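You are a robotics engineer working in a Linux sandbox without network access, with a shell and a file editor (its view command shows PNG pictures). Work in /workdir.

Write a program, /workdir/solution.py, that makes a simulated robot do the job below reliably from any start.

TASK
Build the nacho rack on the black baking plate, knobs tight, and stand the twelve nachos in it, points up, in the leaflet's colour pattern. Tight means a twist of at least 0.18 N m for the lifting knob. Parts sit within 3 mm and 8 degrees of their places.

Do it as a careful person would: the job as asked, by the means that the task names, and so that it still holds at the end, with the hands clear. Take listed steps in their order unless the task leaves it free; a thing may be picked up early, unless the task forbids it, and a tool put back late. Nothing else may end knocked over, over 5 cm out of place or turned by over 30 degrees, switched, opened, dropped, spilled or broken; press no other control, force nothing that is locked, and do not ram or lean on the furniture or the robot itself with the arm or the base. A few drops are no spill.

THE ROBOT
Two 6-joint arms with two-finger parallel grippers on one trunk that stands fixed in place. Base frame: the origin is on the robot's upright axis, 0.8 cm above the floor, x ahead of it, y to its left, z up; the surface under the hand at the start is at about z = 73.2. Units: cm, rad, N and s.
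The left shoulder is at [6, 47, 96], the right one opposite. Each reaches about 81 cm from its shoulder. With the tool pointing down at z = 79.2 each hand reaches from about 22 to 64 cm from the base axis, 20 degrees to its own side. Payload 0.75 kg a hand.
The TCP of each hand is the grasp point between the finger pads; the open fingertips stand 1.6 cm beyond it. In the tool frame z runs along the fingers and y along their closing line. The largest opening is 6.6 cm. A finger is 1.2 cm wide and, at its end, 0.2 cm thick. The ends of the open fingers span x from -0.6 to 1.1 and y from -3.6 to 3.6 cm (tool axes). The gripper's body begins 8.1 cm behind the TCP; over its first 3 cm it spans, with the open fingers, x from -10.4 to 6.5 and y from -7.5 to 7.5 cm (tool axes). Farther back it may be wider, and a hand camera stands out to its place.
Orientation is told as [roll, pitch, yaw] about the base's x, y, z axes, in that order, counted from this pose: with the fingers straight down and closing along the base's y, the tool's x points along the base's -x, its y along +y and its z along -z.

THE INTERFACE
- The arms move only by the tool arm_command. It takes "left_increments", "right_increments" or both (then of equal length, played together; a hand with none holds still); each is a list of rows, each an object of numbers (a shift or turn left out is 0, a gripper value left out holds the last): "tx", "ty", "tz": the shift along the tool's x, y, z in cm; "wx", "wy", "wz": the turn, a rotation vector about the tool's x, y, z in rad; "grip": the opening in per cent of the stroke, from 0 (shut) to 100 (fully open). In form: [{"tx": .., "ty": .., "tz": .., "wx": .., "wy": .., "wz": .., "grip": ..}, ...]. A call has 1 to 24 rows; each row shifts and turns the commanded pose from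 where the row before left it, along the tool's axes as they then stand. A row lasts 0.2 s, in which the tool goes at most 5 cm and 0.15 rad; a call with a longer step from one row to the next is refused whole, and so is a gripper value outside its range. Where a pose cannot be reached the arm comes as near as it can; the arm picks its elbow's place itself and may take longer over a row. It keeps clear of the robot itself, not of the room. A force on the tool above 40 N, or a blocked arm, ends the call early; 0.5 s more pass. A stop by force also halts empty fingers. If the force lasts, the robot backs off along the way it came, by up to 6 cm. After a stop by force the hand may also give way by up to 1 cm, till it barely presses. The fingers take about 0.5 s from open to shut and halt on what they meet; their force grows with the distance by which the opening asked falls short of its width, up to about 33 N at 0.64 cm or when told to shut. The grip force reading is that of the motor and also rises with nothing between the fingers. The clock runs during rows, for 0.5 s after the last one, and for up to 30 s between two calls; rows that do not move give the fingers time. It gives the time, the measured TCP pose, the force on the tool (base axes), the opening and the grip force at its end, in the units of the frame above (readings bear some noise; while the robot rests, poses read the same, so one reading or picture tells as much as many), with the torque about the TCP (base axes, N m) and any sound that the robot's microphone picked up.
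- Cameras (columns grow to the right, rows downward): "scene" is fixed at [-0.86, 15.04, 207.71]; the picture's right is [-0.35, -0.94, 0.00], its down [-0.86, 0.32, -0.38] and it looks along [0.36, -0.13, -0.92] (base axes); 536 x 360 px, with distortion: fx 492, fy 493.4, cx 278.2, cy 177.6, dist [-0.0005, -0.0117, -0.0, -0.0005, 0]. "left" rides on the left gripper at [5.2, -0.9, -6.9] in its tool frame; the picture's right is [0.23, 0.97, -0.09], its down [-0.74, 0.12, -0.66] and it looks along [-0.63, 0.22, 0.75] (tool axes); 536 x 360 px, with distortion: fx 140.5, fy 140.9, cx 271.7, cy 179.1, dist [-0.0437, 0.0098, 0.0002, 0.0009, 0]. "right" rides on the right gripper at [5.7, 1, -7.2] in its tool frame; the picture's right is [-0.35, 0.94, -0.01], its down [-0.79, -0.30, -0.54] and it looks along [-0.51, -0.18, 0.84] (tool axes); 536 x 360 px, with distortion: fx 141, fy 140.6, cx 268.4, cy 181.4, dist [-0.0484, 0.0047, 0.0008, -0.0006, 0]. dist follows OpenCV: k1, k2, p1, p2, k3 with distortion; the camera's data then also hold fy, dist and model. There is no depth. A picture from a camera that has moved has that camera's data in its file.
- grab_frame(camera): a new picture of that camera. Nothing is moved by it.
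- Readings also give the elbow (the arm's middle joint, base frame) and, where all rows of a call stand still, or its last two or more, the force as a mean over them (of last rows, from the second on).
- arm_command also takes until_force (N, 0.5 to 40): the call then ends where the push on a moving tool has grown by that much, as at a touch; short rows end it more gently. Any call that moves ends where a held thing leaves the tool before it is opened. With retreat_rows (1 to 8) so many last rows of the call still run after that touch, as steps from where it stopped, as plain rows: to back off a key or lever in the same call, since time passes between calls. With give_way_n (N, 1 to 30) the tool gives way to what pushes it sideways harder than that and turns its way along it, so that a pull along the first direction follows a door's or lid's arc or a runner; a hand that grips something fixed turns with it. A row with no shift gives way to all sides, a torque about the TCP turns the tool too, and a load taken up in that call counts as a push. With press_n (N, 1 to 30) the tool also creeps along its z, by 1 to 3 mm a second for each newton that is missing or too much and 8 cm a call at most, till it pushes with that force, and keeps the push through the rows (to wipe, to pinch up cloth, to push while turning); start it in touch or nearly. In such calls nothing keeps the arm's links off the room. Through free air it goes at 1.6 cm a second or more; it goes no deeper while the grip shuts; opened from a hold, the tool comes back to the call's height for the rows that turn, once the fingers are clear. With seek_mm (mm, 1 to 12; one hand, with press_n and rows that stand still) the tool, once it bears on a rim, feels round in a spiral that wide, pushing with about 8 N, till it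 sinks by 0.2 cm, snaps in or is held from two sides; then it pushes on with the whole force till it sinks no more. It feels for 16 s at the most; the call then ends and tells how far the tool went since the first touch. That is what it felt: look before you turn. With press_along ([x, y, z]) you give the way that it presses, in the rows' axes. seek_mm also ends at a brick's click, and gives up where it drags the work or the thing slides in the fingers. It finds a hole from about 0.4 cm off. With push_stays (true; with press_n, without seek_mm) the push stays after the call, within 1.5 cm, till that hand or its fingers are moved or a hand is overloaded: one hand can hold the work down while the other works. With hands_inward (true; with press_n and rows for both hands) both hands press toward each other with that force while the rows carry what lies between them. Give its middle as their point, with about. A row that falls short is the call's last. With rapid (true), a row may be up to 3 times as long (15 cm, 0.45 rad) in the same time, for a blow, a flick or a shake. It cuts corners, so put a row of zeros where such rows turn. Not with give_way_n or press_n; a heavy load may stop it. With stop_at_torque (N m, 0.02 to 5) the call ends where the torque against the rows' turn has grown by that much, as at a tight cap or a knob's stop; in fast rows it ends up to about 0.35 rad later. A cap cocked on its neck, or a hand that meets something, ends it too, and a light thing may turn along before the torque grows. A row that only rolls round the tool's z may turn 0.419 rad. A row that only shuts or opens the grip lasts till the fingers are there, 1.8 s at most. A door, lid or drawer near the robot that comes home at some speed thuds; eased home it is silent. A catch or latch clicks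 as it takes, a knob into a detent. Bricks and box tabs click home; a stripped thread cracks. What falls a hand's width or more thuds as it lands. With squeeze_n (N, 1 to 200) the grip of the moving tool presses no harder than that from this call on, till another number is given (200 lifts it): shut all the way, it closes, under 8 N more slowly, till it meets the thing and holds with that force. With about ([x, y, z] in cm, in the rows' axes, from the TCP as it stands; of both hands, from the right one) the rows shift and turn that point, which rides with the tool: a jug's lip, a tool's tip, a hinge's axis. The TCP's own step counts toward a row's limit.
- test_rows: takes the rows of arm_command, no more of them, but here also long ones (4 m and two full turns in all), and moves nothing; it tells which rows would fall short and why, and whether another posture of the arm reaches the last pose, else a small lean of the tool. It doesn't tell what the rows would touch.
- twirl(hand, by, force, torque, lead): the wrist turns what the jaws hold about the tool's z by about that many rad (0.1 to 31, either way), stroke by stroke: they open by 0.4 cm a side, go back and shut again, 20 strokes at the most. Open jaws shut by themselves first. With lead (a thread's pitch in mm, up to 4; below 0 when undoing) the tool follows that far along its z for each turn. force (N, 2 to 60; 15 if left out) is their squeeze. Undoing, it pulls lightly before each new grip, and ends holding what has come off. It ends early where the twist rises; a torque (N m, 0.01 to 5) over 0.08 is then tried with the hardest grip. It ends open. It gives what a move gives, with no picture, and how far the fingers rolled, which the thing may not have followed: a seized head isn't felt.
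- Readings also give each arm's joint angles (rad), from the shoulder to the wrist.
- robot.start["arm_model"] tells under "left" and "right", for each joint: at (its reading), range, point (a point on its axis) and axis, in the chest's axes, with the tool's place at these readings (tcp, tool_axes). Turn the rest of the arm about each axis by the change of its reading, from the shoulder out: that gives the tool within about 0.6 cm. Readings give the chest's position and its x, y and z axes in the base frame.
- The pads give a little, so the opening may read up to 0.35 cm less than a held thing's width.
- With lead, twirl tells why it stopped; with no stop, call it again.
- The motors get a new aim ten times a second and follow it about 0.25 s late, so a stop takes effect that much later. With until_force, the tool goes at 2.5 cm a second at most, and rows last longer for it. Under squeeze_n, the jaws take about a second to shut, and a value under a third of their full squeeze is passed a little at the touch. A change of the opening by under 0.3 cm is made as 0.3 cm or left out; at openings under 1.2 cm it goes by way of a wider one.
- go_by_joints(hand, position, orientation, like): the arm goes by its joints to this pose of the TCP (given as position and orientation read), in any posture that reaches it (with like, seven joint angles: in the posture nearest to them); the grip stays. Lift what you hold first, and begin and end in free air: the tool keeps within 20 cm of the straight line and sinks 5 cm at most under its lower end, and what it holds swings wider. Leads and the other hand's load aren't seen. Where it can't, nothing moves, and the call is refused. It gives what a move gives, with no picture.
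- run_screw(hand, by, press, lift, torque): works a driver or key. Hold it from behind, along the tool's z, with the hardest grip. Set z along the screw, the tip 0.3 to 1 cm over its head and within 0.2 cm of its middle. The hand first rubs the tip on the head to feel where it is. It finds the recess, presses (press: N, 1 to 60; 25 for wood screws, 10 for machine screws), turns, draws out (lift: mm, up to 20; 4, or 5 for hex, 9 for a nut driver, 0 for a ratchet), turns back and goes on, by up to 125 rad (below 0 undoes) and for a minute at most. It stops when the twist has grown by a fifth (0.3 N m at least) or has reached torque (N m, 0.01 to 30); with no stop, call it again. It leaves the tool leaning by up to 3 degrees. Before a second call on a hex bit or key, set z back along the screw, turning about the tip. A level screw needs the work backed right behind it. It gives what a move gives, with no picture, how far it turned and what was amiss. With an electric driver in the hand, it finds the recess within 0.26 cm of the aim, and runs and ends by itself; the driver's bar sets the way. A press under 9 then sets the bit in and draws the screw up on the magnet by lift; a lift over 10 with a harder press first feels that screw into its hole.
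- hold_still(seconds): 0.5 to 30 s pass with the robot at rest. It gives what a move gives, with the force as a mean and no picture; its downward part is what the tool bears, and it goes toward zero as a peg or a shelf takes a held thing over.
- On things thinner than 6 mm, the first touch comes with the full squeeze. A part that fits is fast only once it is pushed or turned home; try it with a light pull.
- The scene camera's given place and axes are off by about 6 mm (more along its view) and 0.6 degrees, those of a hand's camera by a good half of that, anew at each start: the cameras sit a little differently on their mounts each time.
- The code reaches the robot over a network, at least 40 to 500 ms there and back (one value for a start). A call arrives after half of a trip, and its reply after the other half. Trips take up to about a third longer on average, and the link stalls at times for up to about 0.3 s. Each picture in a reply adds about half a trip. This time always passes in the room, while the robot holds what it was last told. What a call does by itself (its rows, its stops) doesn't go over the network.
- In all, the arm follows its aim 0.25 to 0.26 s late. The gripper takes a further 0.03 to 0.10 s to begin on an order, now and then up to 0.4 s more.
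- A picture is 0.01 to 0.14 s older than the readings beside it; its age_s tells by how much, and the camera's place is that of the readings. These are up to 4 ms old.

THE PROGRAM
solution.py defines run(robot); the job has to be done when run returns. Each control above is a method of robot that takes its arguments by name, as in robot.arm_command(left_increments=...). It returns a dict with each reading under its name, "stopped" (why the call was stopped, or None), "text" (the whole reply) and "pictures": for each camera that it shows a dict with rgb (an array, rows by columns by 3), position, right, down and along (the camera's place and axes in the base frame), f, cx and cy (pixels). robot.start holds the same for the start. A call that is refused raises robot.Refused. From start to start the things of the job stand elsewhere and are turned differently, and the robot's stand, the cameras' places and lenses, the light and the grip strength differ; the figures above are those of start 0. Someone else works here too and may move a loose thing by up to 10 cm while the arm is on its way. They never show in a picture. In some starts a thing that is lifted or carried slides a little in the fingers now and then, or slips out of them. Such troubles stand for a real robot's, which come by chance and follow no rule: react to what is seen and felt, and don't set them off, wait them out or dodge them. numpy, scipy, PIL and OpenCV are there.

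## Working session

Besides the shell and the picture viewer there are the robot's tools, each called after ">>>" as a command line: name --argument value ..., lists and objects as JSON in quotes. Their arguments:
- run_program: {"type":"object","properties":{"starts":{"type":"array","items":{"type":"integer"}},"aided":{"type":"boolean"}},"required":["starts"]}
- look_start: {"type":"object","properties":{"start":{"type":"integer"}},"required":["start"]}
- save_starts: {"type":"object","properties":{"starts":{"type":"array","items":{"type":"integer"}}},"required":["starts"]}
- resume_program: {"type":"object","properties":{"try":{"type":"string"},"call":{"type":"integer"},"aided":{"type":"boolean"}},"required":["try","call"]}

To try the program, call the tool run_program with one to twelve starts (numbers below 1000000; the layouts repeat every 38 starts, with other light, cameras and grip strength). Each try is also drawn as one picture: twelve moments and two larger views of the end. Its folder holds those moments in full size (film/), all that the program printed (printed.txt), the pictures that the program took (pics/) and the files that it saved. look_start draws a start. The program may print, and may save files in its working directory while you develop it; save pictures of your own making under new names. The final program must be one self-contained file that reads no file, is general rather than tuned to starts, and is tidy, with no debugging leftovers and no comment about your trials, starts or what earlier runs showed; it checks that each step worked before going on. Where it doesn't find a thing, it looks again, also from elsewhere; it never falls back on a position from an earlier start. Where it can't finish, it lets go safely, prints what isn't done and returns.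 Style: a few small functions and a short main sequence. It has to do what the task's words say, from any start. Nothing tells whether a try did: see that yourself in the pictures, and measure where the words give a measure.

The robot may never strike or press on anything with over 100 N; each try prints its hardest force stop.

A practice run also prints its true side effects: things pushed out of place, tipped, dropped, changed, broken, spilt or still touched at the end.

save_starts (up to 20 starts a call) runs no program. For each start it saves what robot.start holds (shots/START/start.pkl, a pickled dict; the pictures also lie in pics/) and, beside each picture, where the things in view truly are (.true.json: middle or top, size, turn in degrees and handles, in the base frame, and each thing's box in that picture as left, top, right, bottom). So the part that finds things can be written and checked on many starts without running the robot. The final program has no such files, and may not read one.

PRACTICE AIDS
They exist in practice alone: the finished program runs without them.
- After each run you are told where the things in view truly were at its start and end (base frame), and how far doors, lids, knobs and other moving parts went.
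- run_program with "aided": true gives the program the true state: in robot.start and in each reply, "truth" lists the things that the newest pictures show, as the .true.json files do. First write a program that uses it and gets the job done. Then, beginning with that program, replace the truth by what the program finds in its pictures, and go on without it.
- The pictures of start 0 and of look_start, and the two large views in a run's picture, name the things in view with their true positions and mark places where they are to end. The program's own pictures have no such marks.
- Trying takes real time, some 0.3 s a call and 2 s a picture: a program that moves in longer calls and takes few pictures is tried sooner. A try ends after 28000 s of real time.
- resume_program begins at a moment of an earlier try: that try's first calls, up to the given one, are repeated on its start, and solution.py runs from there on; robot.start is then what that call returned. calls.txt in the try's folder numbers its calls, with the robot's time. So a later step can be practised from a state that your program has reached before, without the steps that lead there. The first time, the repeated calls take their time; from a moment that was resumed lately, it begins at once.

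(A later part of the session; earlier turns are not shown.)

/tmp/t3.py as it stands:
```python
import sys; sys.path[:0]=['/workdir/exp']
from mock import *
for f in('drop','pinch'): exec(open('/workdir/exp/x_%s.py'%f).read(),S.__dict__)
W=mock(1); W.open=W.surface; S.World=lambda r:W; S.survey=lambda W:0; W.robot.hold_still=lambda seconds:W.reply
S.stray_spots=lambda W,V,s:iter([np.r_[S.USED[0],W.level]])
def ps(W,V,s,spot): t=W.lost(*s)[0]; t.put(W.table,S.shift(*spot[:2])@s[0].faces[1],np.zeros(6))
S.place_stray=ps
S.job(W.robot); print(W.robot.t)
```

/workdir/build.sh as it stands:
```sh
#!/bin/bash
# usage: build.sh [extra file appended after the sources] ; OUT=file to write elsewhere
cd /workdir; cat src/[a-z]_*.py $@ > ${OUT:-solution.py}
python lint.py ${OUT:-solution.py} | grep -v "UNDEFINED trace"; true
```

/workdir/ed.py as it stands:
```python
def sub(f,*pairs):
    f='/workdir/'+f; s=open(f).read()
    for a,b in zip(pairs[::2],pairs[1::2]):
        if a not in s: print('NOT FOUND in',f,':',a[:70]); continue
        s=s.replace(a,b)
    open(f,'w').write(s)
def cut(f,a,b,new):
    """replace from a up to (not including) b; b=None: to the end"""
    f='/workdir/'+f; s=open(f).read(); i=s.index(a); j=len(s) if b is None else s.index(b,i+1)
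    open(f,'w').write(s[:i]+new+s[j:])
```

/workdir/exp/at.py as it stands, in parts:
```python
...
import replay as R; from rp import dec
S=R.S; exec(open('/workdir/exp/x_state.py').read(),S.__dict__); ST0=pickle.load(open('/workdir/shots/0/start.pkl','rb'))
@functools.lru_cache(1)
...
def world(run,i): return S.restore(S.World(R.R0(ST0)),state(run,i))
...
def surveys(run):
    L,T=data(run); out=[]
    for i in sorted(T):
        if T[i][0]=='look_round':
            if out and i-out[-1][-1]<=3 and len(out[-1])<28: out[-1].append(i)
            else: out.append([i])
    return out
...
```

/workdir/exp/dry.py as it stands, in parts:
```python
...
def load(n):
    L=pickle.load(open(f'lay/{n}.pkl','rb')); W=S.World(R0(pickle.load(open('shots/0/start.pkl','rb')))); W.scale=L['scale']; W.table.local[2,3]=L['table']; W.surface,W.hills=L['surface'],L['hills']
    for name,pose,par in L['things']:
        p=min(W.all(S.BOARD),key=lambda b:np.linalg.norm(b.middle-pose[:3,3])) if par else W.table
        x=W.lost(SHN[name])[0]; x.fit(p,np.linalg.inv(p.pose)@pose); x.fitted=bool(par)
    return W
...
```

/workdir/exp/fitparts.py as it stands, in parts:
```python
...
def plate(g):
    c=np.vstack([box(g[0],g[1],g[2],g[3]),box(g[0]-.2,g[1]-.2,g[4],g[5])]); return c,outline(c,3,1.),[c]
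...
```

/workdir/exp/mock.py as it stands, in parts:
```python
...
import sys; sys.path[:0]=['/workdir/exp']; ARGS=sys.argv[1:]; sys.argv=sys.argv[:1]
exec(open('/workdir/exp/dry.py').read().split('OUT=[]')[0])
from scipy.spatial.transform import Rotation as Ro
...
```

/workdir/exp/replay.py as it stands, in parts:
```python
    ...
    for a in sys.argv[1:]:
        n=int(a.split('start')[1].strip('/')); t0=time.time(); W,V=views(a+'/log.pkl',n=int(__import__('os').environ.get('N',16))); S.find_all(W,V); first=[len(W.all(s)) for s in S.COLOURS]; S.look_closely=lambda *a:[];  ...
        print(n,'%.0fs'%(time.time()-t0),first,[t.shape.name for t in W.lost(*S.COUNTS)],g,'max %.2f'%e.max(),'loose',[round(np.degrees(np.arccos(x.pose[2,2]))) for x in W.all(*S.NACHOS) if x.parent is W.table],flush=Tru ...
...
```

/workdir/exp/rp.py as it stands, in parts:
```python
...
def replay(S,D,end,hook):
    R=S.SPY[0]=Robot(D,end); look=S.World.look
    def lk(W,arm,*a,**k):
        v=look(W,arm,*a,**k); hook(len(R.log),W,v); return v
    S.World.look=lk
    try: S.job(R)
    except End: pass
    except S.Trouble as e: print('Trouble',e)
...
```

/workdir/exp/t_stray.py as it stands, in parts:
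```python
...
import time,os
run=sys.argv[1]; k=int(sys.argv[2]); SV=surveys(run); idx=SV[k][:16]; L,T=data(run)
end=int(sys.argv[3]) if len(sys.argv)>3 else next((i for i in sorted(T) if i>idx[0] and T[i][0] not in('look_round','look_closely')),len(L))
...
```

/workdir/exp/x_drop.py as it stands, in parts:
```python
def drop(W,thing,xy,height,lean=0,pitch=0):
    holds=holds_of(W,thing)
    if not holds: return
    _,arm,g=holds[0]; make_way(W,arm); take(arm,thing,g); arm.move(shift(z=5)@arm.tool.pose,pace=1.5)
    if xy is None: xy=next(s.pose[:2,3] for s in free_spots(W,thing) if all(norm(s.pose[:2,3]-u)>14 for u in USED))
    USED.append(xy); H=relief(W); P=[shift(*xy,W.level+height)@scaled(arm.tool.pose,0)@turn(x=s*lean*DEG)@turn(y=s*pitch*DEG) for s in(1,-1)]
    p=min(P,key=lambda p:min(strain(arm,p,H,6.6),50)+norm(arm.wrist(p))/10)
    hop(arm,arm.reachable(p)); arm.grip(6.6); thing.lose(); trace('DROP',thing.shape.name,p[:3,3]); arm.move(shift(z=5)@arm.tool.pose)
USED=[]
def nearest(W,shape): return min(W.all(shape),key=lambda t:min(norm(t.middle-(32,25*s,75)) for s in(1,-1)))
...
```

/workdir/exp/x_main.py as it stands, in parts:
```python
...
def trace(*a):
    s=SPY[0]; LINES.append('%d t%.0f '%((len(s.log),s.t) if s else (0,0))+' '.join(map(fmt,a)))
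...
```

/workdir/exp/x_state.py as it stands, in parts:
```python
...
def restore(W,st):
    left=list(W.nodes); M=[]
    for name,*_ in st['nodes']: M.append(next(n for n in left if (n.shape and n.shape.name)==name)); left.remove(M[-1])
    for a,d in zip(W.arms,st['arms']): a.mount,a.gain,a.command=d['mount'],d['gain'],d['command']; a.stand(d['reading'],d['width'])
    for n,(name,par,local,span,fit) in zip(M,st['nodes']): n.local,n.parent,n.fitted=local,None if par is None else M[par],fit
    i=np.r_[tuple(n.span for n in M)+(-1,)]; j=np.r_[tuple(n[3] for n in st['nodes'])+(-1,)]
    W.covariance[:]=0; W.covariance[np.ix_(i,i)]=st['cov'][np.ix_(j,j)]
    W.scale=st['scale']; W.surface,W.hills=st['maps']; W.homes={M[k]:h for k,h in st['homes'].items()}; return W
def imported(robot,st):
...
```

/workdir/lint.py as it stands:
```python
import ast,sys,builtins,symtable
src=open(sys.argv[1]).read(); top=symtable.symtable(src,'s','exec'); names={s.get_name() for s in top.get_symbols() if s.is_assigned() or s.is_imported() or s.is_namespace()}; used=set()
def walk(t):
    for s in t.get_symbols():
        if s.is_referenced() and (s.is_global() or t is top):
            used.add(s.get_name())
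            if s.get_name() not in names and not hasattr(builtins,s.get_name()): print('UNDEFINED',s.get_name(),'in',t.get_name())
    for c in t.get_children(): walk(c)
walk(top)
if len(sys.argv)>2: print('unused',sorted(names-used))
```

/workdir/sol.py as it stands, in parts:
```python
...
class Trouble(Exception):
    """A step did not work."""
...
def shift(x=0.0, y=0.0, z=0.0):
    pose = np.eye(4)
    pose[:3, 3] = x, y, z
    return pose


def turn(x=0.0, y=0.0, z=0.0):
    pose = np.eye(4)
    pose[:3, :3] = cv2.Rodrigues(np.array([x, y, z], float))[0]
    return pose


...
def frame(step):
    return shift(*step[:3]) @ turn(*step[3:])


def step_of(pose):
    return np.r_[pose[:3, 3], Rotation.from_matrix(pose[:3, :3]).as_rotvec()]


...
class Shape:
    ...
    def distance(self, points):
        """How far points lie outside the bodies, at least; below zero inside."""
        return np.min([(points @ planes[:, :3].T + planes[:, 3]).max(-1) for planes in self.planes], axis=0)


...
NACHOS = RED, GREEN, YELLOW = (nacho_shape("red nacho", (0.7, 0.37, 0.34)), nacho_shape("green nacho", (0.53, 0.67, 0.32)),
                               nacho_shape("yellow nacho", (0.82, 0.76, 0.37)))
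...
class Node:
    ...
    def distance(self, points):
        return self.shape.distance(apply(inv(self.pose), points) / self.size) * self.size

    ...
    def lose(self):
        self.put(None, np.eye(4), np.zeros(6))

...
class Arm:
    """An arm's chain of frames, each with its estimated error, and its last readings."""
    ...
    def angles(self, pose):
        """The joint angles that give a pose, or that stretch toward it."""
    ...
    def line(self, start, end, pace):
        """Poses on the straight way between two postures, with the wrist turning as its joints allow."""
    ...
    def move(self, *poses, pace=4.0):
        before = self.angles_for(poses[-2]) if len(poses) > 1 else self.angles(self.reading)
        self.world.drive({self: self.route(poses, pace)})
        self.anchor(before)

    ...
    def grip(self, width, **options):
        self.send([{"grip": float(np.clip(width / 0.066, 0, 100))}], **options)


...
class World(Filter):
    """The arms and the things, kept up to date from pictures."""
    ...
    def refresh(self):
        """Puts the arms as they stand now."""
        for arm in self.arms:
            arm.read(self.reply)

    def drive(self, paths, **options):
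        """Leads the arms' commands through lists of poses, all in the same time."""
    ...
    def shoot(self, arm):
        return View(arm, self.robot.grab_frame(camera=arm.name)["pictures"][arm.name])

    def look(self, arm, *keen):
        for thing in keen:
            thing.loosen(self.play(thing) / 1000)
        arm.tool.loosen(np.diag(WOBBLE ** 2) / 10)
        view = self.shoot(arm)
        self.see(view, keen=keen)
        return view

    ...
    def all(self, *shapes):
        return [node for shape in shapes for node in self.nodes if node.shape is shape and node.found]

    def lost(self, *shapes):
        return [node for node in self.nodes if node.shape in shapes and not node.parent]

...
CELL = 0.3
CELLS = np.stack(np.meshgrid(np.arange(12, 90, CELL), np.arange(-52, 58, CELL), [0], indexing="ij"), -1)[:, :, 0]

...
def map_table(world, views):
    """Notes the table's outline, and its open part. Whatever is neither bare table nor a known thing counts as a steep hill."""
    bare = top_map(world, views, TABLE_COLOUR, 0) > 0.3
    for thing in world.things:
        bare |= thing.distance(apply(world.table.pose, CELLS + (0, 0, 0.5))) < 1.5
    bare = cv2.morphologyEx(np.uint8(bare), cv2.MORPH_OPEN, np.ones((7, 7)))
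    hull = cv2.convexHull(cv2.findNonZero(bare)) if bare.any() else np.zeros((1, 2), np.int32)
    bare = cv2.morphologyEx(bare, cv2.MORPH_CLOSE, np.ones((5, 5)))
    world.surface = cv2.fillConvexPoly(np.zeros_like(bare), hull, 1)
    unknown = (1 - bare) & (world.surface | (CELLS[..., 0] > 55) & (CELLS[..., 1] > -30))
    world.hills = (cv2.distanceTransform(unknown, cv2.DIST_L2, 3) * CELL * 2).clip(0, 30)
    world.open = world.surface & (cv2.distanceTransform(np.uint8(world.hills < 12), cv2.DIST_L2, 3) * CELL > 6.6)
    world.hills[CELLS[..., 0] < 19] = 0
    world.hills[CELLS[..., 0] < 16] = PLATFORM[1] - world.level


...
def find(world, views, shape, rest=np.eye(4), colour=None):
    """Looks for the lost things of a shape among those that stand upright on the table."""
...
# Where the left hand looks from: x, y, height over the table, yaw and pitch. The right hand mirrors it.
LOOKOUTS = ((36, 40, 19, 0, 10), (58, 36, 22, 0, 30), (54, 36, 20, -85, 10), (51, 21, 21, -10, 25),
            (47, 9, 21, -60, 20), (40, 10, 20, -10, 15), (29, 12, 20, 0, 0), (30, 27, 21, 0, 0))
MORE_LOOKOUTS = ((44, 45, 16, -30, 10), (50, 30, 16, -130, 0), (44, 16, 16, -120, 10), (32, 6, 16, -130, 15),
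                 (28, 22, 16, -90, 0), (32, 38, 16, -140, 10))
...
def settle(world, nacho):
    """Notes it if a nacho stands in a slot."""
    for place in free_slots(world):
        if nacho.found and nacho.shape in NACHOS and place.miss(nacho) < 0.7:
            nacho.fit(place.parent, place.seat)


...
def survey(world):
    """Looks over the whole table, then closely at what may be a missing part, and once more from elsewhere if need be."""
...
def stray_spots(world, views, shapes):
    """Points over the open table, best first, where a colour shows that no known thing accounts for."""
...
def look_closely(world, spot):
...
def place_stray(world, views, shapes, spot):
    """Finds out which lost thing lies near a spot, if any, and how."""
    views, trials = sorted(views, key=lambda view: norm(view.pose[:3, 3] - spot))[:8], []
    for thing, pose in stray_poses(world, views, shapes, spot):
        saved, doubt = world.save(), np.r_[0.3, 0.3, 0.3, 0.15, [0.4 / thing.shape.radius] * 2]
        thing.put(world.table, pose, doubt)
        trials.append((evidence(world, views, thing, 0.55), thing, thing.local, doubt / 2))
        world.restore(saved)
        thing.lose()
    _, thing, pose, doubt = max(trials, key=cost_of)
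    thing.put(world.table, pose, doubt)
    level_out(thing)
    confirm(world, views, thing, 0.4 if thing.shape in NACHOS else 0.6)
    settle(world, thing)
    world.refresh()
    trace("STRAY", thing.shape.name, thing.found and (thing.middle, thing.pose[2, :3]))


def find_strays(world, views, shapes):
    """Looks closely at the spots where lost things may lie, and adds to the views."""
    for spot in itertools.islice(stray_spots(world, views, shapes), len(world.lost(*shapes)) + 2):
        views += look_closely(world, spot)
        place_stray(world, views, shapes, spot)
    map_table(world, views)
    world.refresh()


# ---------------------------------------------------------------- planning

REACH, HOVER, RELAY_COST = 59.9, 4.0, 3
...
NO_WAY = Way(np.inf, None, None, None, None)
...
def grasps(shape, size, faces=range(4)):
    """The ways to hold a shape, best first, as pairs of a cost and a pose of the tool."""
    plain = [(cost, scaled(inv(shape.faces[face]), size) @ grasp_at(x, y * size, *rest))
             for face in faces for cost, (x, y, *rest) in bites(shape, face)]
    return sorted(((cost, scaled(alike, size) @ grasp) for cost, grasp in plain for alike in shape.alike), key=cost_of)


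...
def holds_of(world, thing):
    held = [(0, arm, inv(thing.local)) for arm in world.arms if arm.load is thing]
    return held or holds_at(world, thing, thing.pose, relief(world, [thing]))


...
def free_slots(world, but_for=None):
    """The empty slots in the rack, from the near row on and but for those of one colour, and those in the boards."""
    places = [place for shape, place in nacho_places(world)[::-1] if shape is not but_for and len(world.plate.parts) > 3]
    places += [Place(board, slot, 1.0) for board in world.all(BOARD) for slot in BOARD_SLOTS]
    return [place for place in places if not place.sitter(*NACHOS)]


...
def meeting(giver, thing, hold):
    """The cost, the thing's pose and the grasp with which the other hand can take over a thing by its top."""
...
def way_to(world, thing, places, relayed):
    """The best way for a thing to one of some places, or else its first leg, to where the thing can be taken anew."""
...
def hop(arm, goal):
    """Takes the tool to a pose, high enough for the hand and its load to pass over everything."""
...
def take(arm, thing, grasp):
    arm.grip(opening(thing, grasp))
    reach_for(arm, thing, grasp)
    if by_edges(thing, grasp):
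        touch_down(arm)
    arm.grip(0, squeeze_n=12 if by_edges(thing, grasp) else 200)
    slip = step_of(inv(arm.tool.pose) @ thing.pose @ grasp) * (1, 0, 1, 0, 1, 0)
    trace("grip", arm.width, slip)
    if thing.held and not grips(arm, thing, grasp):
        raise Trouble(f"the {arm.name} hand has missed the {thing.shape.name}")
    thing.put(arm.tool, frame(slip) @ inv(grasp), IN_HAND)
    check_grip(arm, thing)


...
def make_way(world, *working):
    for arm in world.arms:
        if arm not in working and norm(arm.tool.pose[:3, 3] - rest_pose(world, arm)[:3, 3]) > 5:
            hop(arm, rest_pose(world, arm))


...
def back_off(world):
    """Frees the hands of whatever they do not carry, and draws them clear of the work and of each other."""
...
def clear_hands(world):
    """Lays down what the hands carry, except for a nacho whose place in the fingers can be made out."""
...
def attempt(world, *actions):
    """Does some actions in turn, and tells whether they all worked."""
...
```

View /workdir/v/a.png

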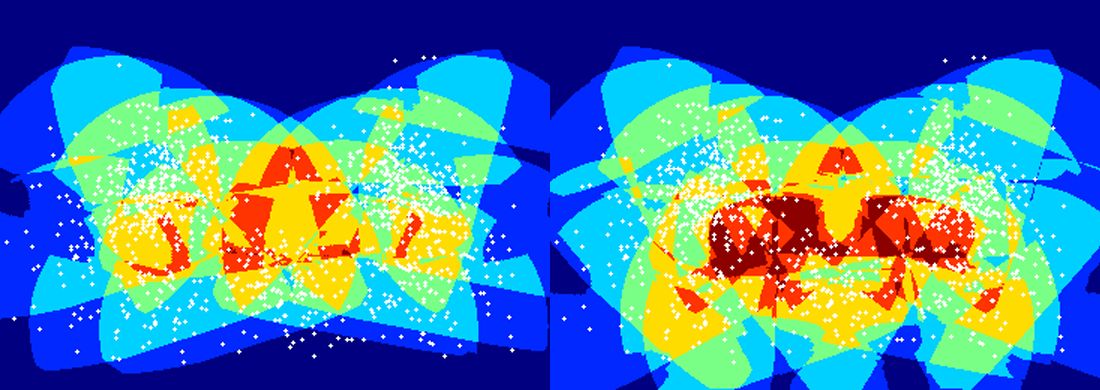

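```bash
cd /workdir && python - <<'E'
from ed import *
cut('src/h_survey.py','LOOKOUTS = ((36','MORE_LOOKOUTS = ','''LOOKOUTS = ((34, 38, 19, -60, 0), (54, 36, 20, -85, 10), (58, 36, 22, 0, 30), (52, 22, 21, -10, 25), (47, 9, 21, -60, 20),
            (40, 10, 20, -10, 15), (27, 6, 20, -70, 0), (28, 14, 20, 0, -5), (28, 22, 20, 70, 0), (31, 38, 20, 10, 0))
''')
sub('src/h_survey.py','''        views += look_closely(world, spot)
        place_stray(world, views, shapes, spot)
''','''        views += look_closely(world, spot)
        for shape in set(shapes) - set(NACHOS):
            find(world, views, shape)
        if world.lost(*shapes) and all(thing.distance(spot) > 1 for thing in world.all(*shapes)):
            place_stray(world, views, shapes, spot)
        world.refresh()
'''.replace('set(shapes) - set(NACHOS)','(shape for shape in shapes if shape not in NACHOS)'),
'''    settle(world, thing)
    world.refresh()
''','''    settle(world, thing)
''')
sub('src/g_find.py','np.arange(-52, 58, CELL)','np.arange(-54, 63, CELL)','world.hills < 12), cv2.DIST_L2, 3) * CELL > 6.6','world.hills < 8), cv2.DIST_L2, 3) * CELL > 5.4')
sub('src/j_skills.py','squeeze_n=12 if','squeeze_n=7 if')
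sub('exp/at.py','len(out[-1])<28','len(out[-1])<(28 if run<"023" else 32)')
sub('exp/t_stray.py','SV[k][:16]','SV[k][:16 if run<"023" else 20]')
sub('exp/replay.py',"environ.get('N',16)","environ.get('N',16 if a<'runs/023' else 20)")
sub('exp/dry.py',"W.surface,W.hills=L['surface'],L['hills']","W.surface,W.hills=[m if m.shape==S.CELLS.shape[:2] else np.pad(m,((0,0),(7,S.CELLS.shape[1]-7-m.shape[1])),'edge') for m in(L['surface'],L['hills'])]; W.open=W.surface")
sub('exp/x_state.py',"W.surface,W.hills=st['maps'];","W.surface,W.hills=[m if m is None or m.shape==CELLS.shape[:2] else np.pad(m,((0,0),(7,CELLS.shape[1]-7-m.shape[1])),'edge') for m in st['maps']]; W.open=W.surface;")
E
cat > exp/x_pinch.py <<'E'
SETS=[(7,0,4),(7,20,4),(4,0,4),(7,0,1),(7,10,4)]
def job(robot):
    global bites
    W=World(robot); back_off(W); clear_hands(W); survey(W); k0=int(W.plate.pose[0,3]*100)%5
    shape=NACHOS[k0%3]; thing=nearest(W,shape); drop(W,thing,None,5.5,lean=25); xy=USED[0]; grip=Arm.grip; plain=bites; make_way(W); drive=World.drive
    for k in range(5):
        sq,pitch,speed=SETS[(k+k0)%5]
        def g(arm,width,**o):
            if o.get('squeeze_n')==7: o['squeeze_n']=sq
            grip(arm,width,**o)
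        def slow(W,paths,**o):
            for a,p in paths.items():
                if a.load: paths[a]=[u@frame(step_of(inv(u)@v)*s) for u,v in zip([a.command]+p,p) for s in(1/3,2/3,1)]
            drive(W,paths,**o)
        World.drive=slow if speed==1 else drive
        Arm.grip=g; bites=lambda s,f:[b for b in plain(s,f) if not(s in NACHOS and f%2 and b[1][4]!=pitch)]; grasps.cache_clear()
        def trial(W):
            for a in W.arms: a.grip(6.6)
            thing.lose(); V=look_closely(W,np.r_[xy,W.level]); spot=next(stray_spots(W,V,(shape,)),None)
            if spot is None: raise Trouble('no spot')
            place_stray(W,V,(shape,),spot)
            if not thing.found: raise Trouble('not found')
            way=way_to(W,thing,free_slots(W),True)
            if way is NO_WAY: raise Trouble('no way')
            arm=way.arm; take(arm,thing,way.grasp); w=[arm.width]; low=arm.tool.pose; low[:2,3]=xy
            try:
                arm.move(shift(z=HOVER)@arm.tool.pose,pace=1.0); w.append(arm.width); W.look(arm)
                pose=meeting(arm,thing,inv(thing.local))[1]
                for _ in range(2 if speed>1 else 1):
                    hop(arm,pose@inv(thing.local)); w.append(arm.width); W.look(arm)
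                    hop(arm,shift(z=1.2)@low); w.append(arm.width); W.look(arm)
            finally: print('sq',sq,'pitch',pitch,speed,'tilt %.2f'%(low[2,1]),np.array(w)); trace('RESULT',sq,pitch,w)
            arm.grip(6.6); thing.lose()
        attempt(W,trial); attempt(W,back_off,make_way)
    World.drive=drive; Arm.grip=grip
    def load(W):
        t=nearest(W,NACHOS[(k0+1)%3]); _,arm,g=holds_of(W,t)[0]; take(arm,t,g); c=arm.command; P=t.pose
        for name,steps in(('down',[shift(z=-d) for d in(.5,1,1.5,2,2.5)]),('side',[shift(y=d) for d in(1,-1,2,-2)]),('bend',[turn(x=d*.14) for d in(.5,-.5,1,-1)])):
            for s in steps:
                q=P@s@inv(P)@c; W.drive({arm:arm.line(arm.angles(arm.command),arm.angles(q),.5)+[q]*2}); print(name,arm.force,arm.width,end='; ')
            W.drive({arm:arm.line(arm.angles(arm.command),arm.angles(c),1)}); W.shoot(arm)
        arm.grip(2.2); t.lose()
    attempt(W,load); attempt(W,back_off,make_way)
E
OUT=sol.py ./build.sh; python /tmp/t3.py && ./build.sh exp/x_main.py exp/x_drop.py exp/x_pinch.py
```

```text
Traceback (most recent call last):
  File "/tmp/t3.py", line 8, in <module>
    S.job(W.robot); print(W.robot.t)
    ~~~~~^^^^^^^^^
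  File "<string>", line 5, in job
AttributeError: 'function' object has no attribute 'drive'
```

```bash
cd /workdir && sed -i 's/S.World=lambda r:W;/S.World.__new__=lambda c,r:W; S.World.__init__=lambda s,r:None;/' /tmp/t3.py && python /tmp/t3.py && ./build.sh exp/x_main.py exp/x_drop.py exp/x_pinch.py
```

```text
sq 7 pitch 0 4 tilt 0.01 [4.47 4.47 4.47 4.47 4.47 4.47]
sq 7 pitch 20 4 tilt 0.00 [4.47 4.47 4.47 4.47 4.47 4.47]
sq 4 pitch 0 4 tilt 0.01 [4.47 4.47 4.47 4.47 4.47 4.47]
sq 7 pitch 0 1 tilt 0.01 [4.47 4.47 4.47 4.47]
sq 7 pitch 10 4 tilt 0.01 [4.41 4.41 4.41 4.41 4.41 4.41]
down [0 0 0] 0.21000000000001506; down [0 0 0] 0.21000000000001506; down [0 0 0] 0.21000000000001506; down [0 0 0] 0.21000000000001506; down [0 0 0] 0.21000000000001506; side [0 0 0] 0.21000000000001506; side [0 0 0] 0.21000000000001506; side [0 0 0] 0.21000000000001506; side [0 0 0] 0.21000000000001506; bend [0 0 0] 0.21000000000001506; bend [0 0 0] 0.21000000000001506; bend [0 0 0] 0.21000000000001506; bend [0 0 0] 0.21000000000001506; 474.80000000000075
```

>>> run_program --starts '[13,15,16,18]' --aided true

```text
start 13: the program ran to its end; ended at 426 s after 216 calls; force stops 0; side effects: none; picture: runs/023_start13/film.png
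truly, at the start (base frame, cm): baking plate middle [51.3, 0.7, 76.1], turned -98.0 degrees; slotted rail middle [29.5, 15.8, 74.8], turned -98.0 degrees; slotted rail middle [28.4, -8.5, 74.8], turned 99.0 degrees; slotted rail middle [36.2, 15.9, 74.8], turned -98.0 degrees; slotted rail middle [33.4, -13.1, 74.8], turned -83.0 degrees; clamp bar middle [33.8, 33.7, 74.4], turned -86.0 degrees; clamp bar middle [36.1, -28.1, 74.4], turned 101.0 degrees; spinach nacho middle [52.1, -19.2, 76.7], turned 83.0 degrees; spinach nacho middle [52.5, 31.4, 76.7], turned 117.0 degrees; spinach nacho middle [56.1, 33.2, 76.7], turned 117.0 degrees; spinach nacho middle [59.4, 26.9, 76.7], turned 117.0 degrees; beetroot nacho middle [52.3, 23.2, 76.7], turned -63.0 degrees; beetroot nacho middle [51.4, -26.3, 76.7], turned 83.0 degrees; beetroot nacho middle [47.4, -25.9, 76.7], turned 84.0 degrees; beetroot nacho middle [49.0, 29.6, 76.7], turned 118.0 degrees; corn nacho middle [56.0, -19.6, 76.7], turned 84.0 degrees
truly, at the end (base frame, cm): baking plate middle [51.3, 0.7, 76.1], turned -98.0 degrees; slotted rail middle [29.5, 15.8, 74.8], turned -98.0 degrees; slotted rail middle [28.4, -8.5, 74.8], turned 99.0 degrees; slotted rail middle [36.2, 15.9, 74.8], turned -98.0 degrees; slotted rail middle [33.4, -13.1, 74.8], turned -83.0 degrees; clamp bar middle [33.8, 33.7, 74.4], turned -86.0 degrees; clamp bar middle [36.1, -28.1, 74.4], turned 101.0 degrees; spinach nacho middle [52.2, -19.3, 76.7], turned 84.0 degrees; spinach nacho middle [52.5, 31.4, 76.7], turned 117.0 degrees; spinach nacho middle [56.1, 33.2, 76.7], turned 117.0 degrees; spinach nacho middle [59.4, 26.9, 76.7], turned 117.0 degrees; beetroot nacho middle [52.3, 23.2, 76.7], turned -63.0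 degrees; beetroot nacho middle [51.5, -26.3, 76.7], turned 84.0 degrees; beetroot nacho middle [38.0, -0.3, 74.1], turned 85.0 degrees; beetroot nacho middle [49.0, 29.6, 76.7], turned 118.0 degrees; corn nacho middle [55.9, -19.6, 76.7], turned 84.0 degrees
Trouble: not found
Trouble: the red nacho is not where it was
Trouble: no way
Trouble: no way
sq 7 pitch 10 4 tilt -0.00 [4.35 4.35 4.35 4.35 4.35 4.35]
down [-4.8 -1.5  8.1] 0.13; down [-8.5 -5.  15.1] 0.13; down [-8.9 -4.2 18.4] 0.13; down [-12.2  -4.8  22.2] 0.13; down [-10.3  -5.8  26.3] 0.13; side [9.1 4.2 5. ] 0.13; side [-8.2 -4.1  3.9] 0.13; side [8.7 4.5 6. ] 0.13; side [-8.4 -4.1  3. ] 0.13; bend [-7.1 -4.5  0.7] 0.13; bend [3.4 2.2 7.9] 0.13; bend [-8.3 -4.1  2.7] 0.13; bend [3.4 3.6 7.4] 0.13; calls 216 t 426 cpu 35

start 15: the program ran to its end; ended at 580 s after 315 calls; force stops 0; side effects: none; picture: runs/023_start15/film.png
truly, at the start (base frame, cm): baking plate middle [53.8, -2.9, 76.5], turned -82.0 degrees; slotted rail middle [35.5, 13.4, 75.1], turned -89.0 degrees; slotted rail middle [30.5, -11.3, 75.1], turned -97.0 degrees; slotted rail middle [44.4, 18.0, 75.1], turned -108.0 degrees; slotted rail middle [34.1, -14.9, 75.1], turned -100.0 degrees; clamp bar middle [52.1, 39.9, 74.7], turned 108.0 degrees; clamp bar middle [31.8, -34.6, 74.7], turned -111.0 degrees; spinach nacho middle [56.9, 24.8, 77.1], turned 94.0 degrees; spinach nacho middle [61.2, 25.0, 77.1], turned 94.0 degrees; spinach nacho middle [53.2, -28.0, 77.1], turned 71.0 degrees; spinach nacho middle [65.9, 17.7, 77.1], turned 94.0 degrees; beetroot nacho middle [61.7, 17.4, 77.1], turned 94.0 degrees; beetroot nacho middle [54.6, -36.7, 77.1], turned 71.0 degrees; beetroot nacho middle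 [57.4, 17.1, 77.1], turned 92.0 degrees; beetroot nacho middle [46.5, -33.8, 77.1], turned -110.0 degrees; corn nacho middle [57.2, -29.5, 77.1], turned 70.0 degrees
truly, at the end (base frame, cm): baking plate middle [53.8, -2.9, 76.5], turned -82.0 degrees; slotted rail middle [35.5, 13.4, 75.1], turned -89.0 degrees; slotted rail middle [30.5, -11.3, 75.1], turned -97.0 degrees; slotted rail middle [44.4, 18.0, 75.1], turned -108.0 degrees; slotted rail middle [34.1, -14.9, 75.1], turned -100.0 degrees; clamp bar middle [52.1, 39.9, 74.7], turned 108.0 degrees; clamp bar middle [31.8, -34.6, 74.7], turned -111.0 degrees; spinach nacho middle [56.9, 24.8, 77.1], turned 94.0 degrees; spinach nacho middle [61.2, 25.0, 77.1], turned 94.0 degrees; spinach nacho middle [39.2, -13.5, 74.4], turned 73.0 degrees; spinach nacho middle [65.9, 17.7, 77.1], turned 94.0 degrees; beetroot nacho middle [61.7, 17.4, 77.1], turned 94.0 degrees; beetroot nacho middle [54.5, -36.7, 77.1], turned 72.0 degrees; beetroot nacho middle [57.4, 17.1, 77.1], turned 92.0 degrees; beetroot nacho middle [46.2, -33.8, 77.1], turned -109.0 degrees; corn nacho middle [56.7, -29.4, 77.1], turned 71.0 degrees
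sq 7 pitch 10 4 tilt -0.01 [4.52 4.44 4.44 4.44 4.44 4.44]
sq 7 pitch 0 4 tilt -0.01 [4.55 4.52 4.52 4.52 4.52 4.52]
sq 7 pitch 20 4 tilt 0.02 [4.49 4.47 4.47 4.47 4.47 4.47]
sq 4 pitch 0 4 tilt -0.01 [4.58 4.55 4.55 4.55 4.55 4.55]
sq 7 pitch 0 1 tilt -0.00 [4.58 4.47 4.47 4.47]
down [-4.7 -1.7  9.5] 0.14; down [-7.9 -3.3 16. ] 0.14; down [-10.5  -3.7  23.3] 0.14; down [-12.   -3.7  28.4] 0.14; down [-11.3  -5.1  31.1] 0.14; side [7.9 3.1 4.6] 0.14; side [-6.6 -2.6  4.4] 0.14; side [7.5 3.1 4.3] 0.14; side [-6.7 -2.8  3. ] 0.14; bend [-3.7 -2.3  2.1] 0.14; bend [2.8 1.4 9.4] 0.14; bend [-5.6 -3.2  2. ] 0.12; bend [2.8 3.  7.2] 0.14; calls 315 t 580 cpu 60

start 16: the program ran to its end; ended at 420 s after 209 calls; force stops 1, the hardest at 40 N; side effects: nr chip3 is still touched; picture: runs/023_start16/film.png
truly, at the start (base frame, cm): baking plate middle [50.7, 16.3, 76.4], turned -95.0 degrees; slotted rail middle [36.9, 18.3, 75.0], turned -83.0 degrees; slotted rail middle [30.7, -0.7, 75.0], turned -78.0 degrees; slotted rail middle [29.0, 24.9, 75.0], turned -66.0 degrees; slotted rail middle [35.1, 0.6, 75.0], turned -82.0 degrees; clamp bar middle [31.9, 45.4, 74.6], turned -157.0 degrees; clamp bar middle [40.9, -20.0, 74.6], turned 132.0 degrees; spinach nacho middle [54.9, -14.1, 77.0], turned 119.0 degrees; spinach nacho middle [58.5, -12.2, 77.0], turned 119.0 degrees; spinach nacho middle [46.5, 36.1, 77.0], turned 97.0 degrees; spinach nacho middle [55.0, -5.6, 77.0], turned 119.0 degrees; beetroot nacho middle [42.4, 35.5, 77.0], turned -82.0 degrees; beetroot nacho middle [51.4, -7.5, 77.0], turned -61.0 degrees; beetroot nacho middle [47.7, -9.5, 77.0], turned 118.0 degrees; beetroot nacho middle [45.4, 43.4, 77.0],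 turned -82.0 degrees; corn nacho middle [49.5, 44.0, 77.0], turned 98.0 degrees
truly, at the end (base frame, cm): baking plate middle [50.7, 16.3, 76.4], turned -95.0 degrees; slotted rail middle [36.9, 18.3, 75.0], turned -83.0 degrees; slotted rail middle [30.7, -0.7, 75.0], turned -78.0 degrees; slotted rail middle [29.0, 24.9, 75.0], turned -66.0 degrees; slotted rail middle [35.1, 0.6, 75.0], turned -82.0 degrees; clamp bar middle [31.9, 45.4, 74.6], turned -157.0 degrees; clamp bar middle [40.9, -20.0, 74.6], turned 132.0 degrees; spinach nacho middle [54.9, -14.1, 77.0], turned 119.0 degrees; spinach nacho middle [58.5, -12.2, 77.0], turned 119.0 degrees; spinach nacho middle [47.3, 36.0, 77.0], turned 98.0 degrees; spinach nacho middle [55.0, -5.6, 77.0], turned 119.0 degrees; beetroot nacho middle [33.7, 36.1, 95.3], turned -60.0 degrees; beetroot nacho middle [51.4, -7.5, 77.0], turned -61.0 degrees; beetroot nacho middle [47.7, -9.5, 77.0], turned 118.0 degrees; beetroot nacho middle [46.1, 43.3, 77.0], turned -82.0 degrees; corn nacho middle [50.1, 43.9, 77.0], turned 98.0 degrees
Trouble: no way
Trouble: no way
sq 7 pitch 10 4 tilt 0.01 [4.49 4.49]
Trouble: stopped in row 9 (right hand): the held thing left the tool; the commanded pose is now the measured one
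sq 7 pitch 0 4 tilt -0.03 [4.49 4.49 4.49 4.49]
Trouble: stopped in row 14 (right hand): the held thing left the tool; the commanded pose is now the measured one
Trouble: no way
down [-1.3 -0.2 12.8] 0.12; down [-7.9  2.6 24.8] 0.12; down [-8.6  2.8 30. ] 0.16; down [-11.2   3.4  37.4] 0.16; Trouble: stopped in row 2 (left hand): the force on the tool passed its limit at 40 N (the readings are from after the stop); the commanded pose is now the measured one
calls 209 t 420 cpu 42

start 18: the program ran to its end; ended at 537 s after 309 calls; force stops 0; side effects: none; picture: runs/023_start18/film.png
truly, at the start (base frame, cm): baking plate middle [53.7, -5.0, 76.6], turned -108.0 degrees; slotted rail middle [34.1, 14.0, 75.3], turned -105.0 degrees; slotted rail middle [32.8, -10.5, 75.3], turned -113.0 degrees; slotted rail middle [41.2, 12.0, 75.3], turned -92.0 degrees; slotted rail middle [39.1, -12.9, 75.3], turned -111.0 degrees; clamp bar middle [44.9, 35.2, 74.9], turned 14.0 degrees; clamp bar middle [35.7, -34.9, 74.9], turned 6.0 degrees; spinach nacho middle [60.6, 23.6, 77.2], turned 74.0 degrees; spinach nacho middle [64.4, 22.5, 77.2], turned 73.0 degrees; spinach nacho middle [62.4, 15.5, 77.2], turned -106.0 degrees; spinach nacho middle [49.4, -22.6, 77.2], turned -116.0 degrees; beetroot nacho middle [50.0, -30.9, 77.2], turned -116.0 degrees; beetroot nacho middle [66.3, 14.4, 77.2], turned 74.0 degrees; beetroot nacho middle [42.7, -27.5, 77.2], turned 65.0 degrees; beetroot nacho middle [58.5, 16.6, 77.2], turned -106.0 degrees; corn nacho middle [53.1, -24.3, 77.2], turned 65.0 degrees
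truly, at the end (base frame, cm): baking plate middle [53.7, -5.0, 76.6], turned -108.0 degrees; slotted rail middle [34.1, 14.0, 75.3], turned -105.0 degrees; slotted rail middle [32.8, -10.5, 75.3], turned -113.0 degrees; slotted rail middle [41.2, 12.0, 75.3], turned -92.0 degrees; slotted rail middle [39.1, -12.9, 75.3], turned -111.0 degrees; clamp bar middle [44.9, 35.2, 74.9], turned 14.0 degrees; clamp bar middle [35.7, -34.9, 74.9], turned 6.0 degrees; spinach nacho middle [60.6, 23.6, 77.2], turned 74.0 degrees; spinach nacho middle [64.4, 22.5, 77.2], turned 73.0 degrees; spinach nacho middle [62.4, 15.5, 77.2], turned -106.0 degrees; spinach nacho middle [49.3, -22.8, 77.2], turned -116.0 degrees; beetroot nacho middle [50.0, -30.9, 77.2], turned -115.0 degrees; beetroot nacho middle [66.3, 14.4, 77.2], turned 74.0 degrees; beetroot nacho middle [28.2, -5.0, 74.6], turned 31.0 degrees; beetroot nacho middle [58.5, 16.6, 77.2], turned -106.0 degrees; corn nacho middle [53.0, -24.4, 77.2], turned 65.0 degrees
sq 7 pitch 0 4 tilt 0.00 [4.45 4.45 4.45 4.45 4.45 4.45]
Trouble: the red nacho is not in the left hand
sq 4 pitch 0 4 tilt -0.01 [4.45 4.45 4.45 4.45 4.45 4.45]
sq 7 pitch 0 1 tilt 0.00 [4.45 4.41 4.41 4.41]
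sq 7 pitch 10 4 tilt -0.00 [4.41 4.41 4.41 4.41 4.41 4.41]
down [-3.2 -1.4 10.3] 0.11; down [-7.7 -4.8 18.7] 0.11; down [-8.7 -4.3 22.2] 0.11; down [-10.1  -4.8  26.7] 0.11; down [-11.1  -4.   28.7] 0.11; side [8.  1.9 6.2] 0.11; side [-6.4 -3.2  2.7] 0.11; side [7.1 2.5 5. ] 0.11; side [-6.4 -2.1  3. ] 0.11; bend [-4.9 -3.3  2.8] 0.11; bend [3.1 1.6 7. ] 0.11; bend [-6.1 -3.2  3.5] 0.11; bend [3.6 2.9 6.2] 0.11; calls 309 t 537 cpu 63
```

```bash
cd /workdir && ls runs | tail -20 && wc -l src/*.py
```

```text
019_start2
019_start3
019_start5
019_start6
019_start8
020_start1
020_start12
020_start4
020_start9
021_start1
021_start4
021_start9
022_start11
022_start17
022_start29
022_start7
023_start13
023_start15
023_start16
023_start18
   92 src/a_geometry.py
  175 src/b_shapes.py
  206 src/c_vision.py
  118 src/d_world.py
  174 src/e_arm.py
  115 src/f_scene.py
  132 src/g_find.py
  225 src/h_survey.py
  243 src/i_plan.py
  301 src/j_skills.py
  173 src/k_slide.py
  122 src/m_task.py
 2076 total
```

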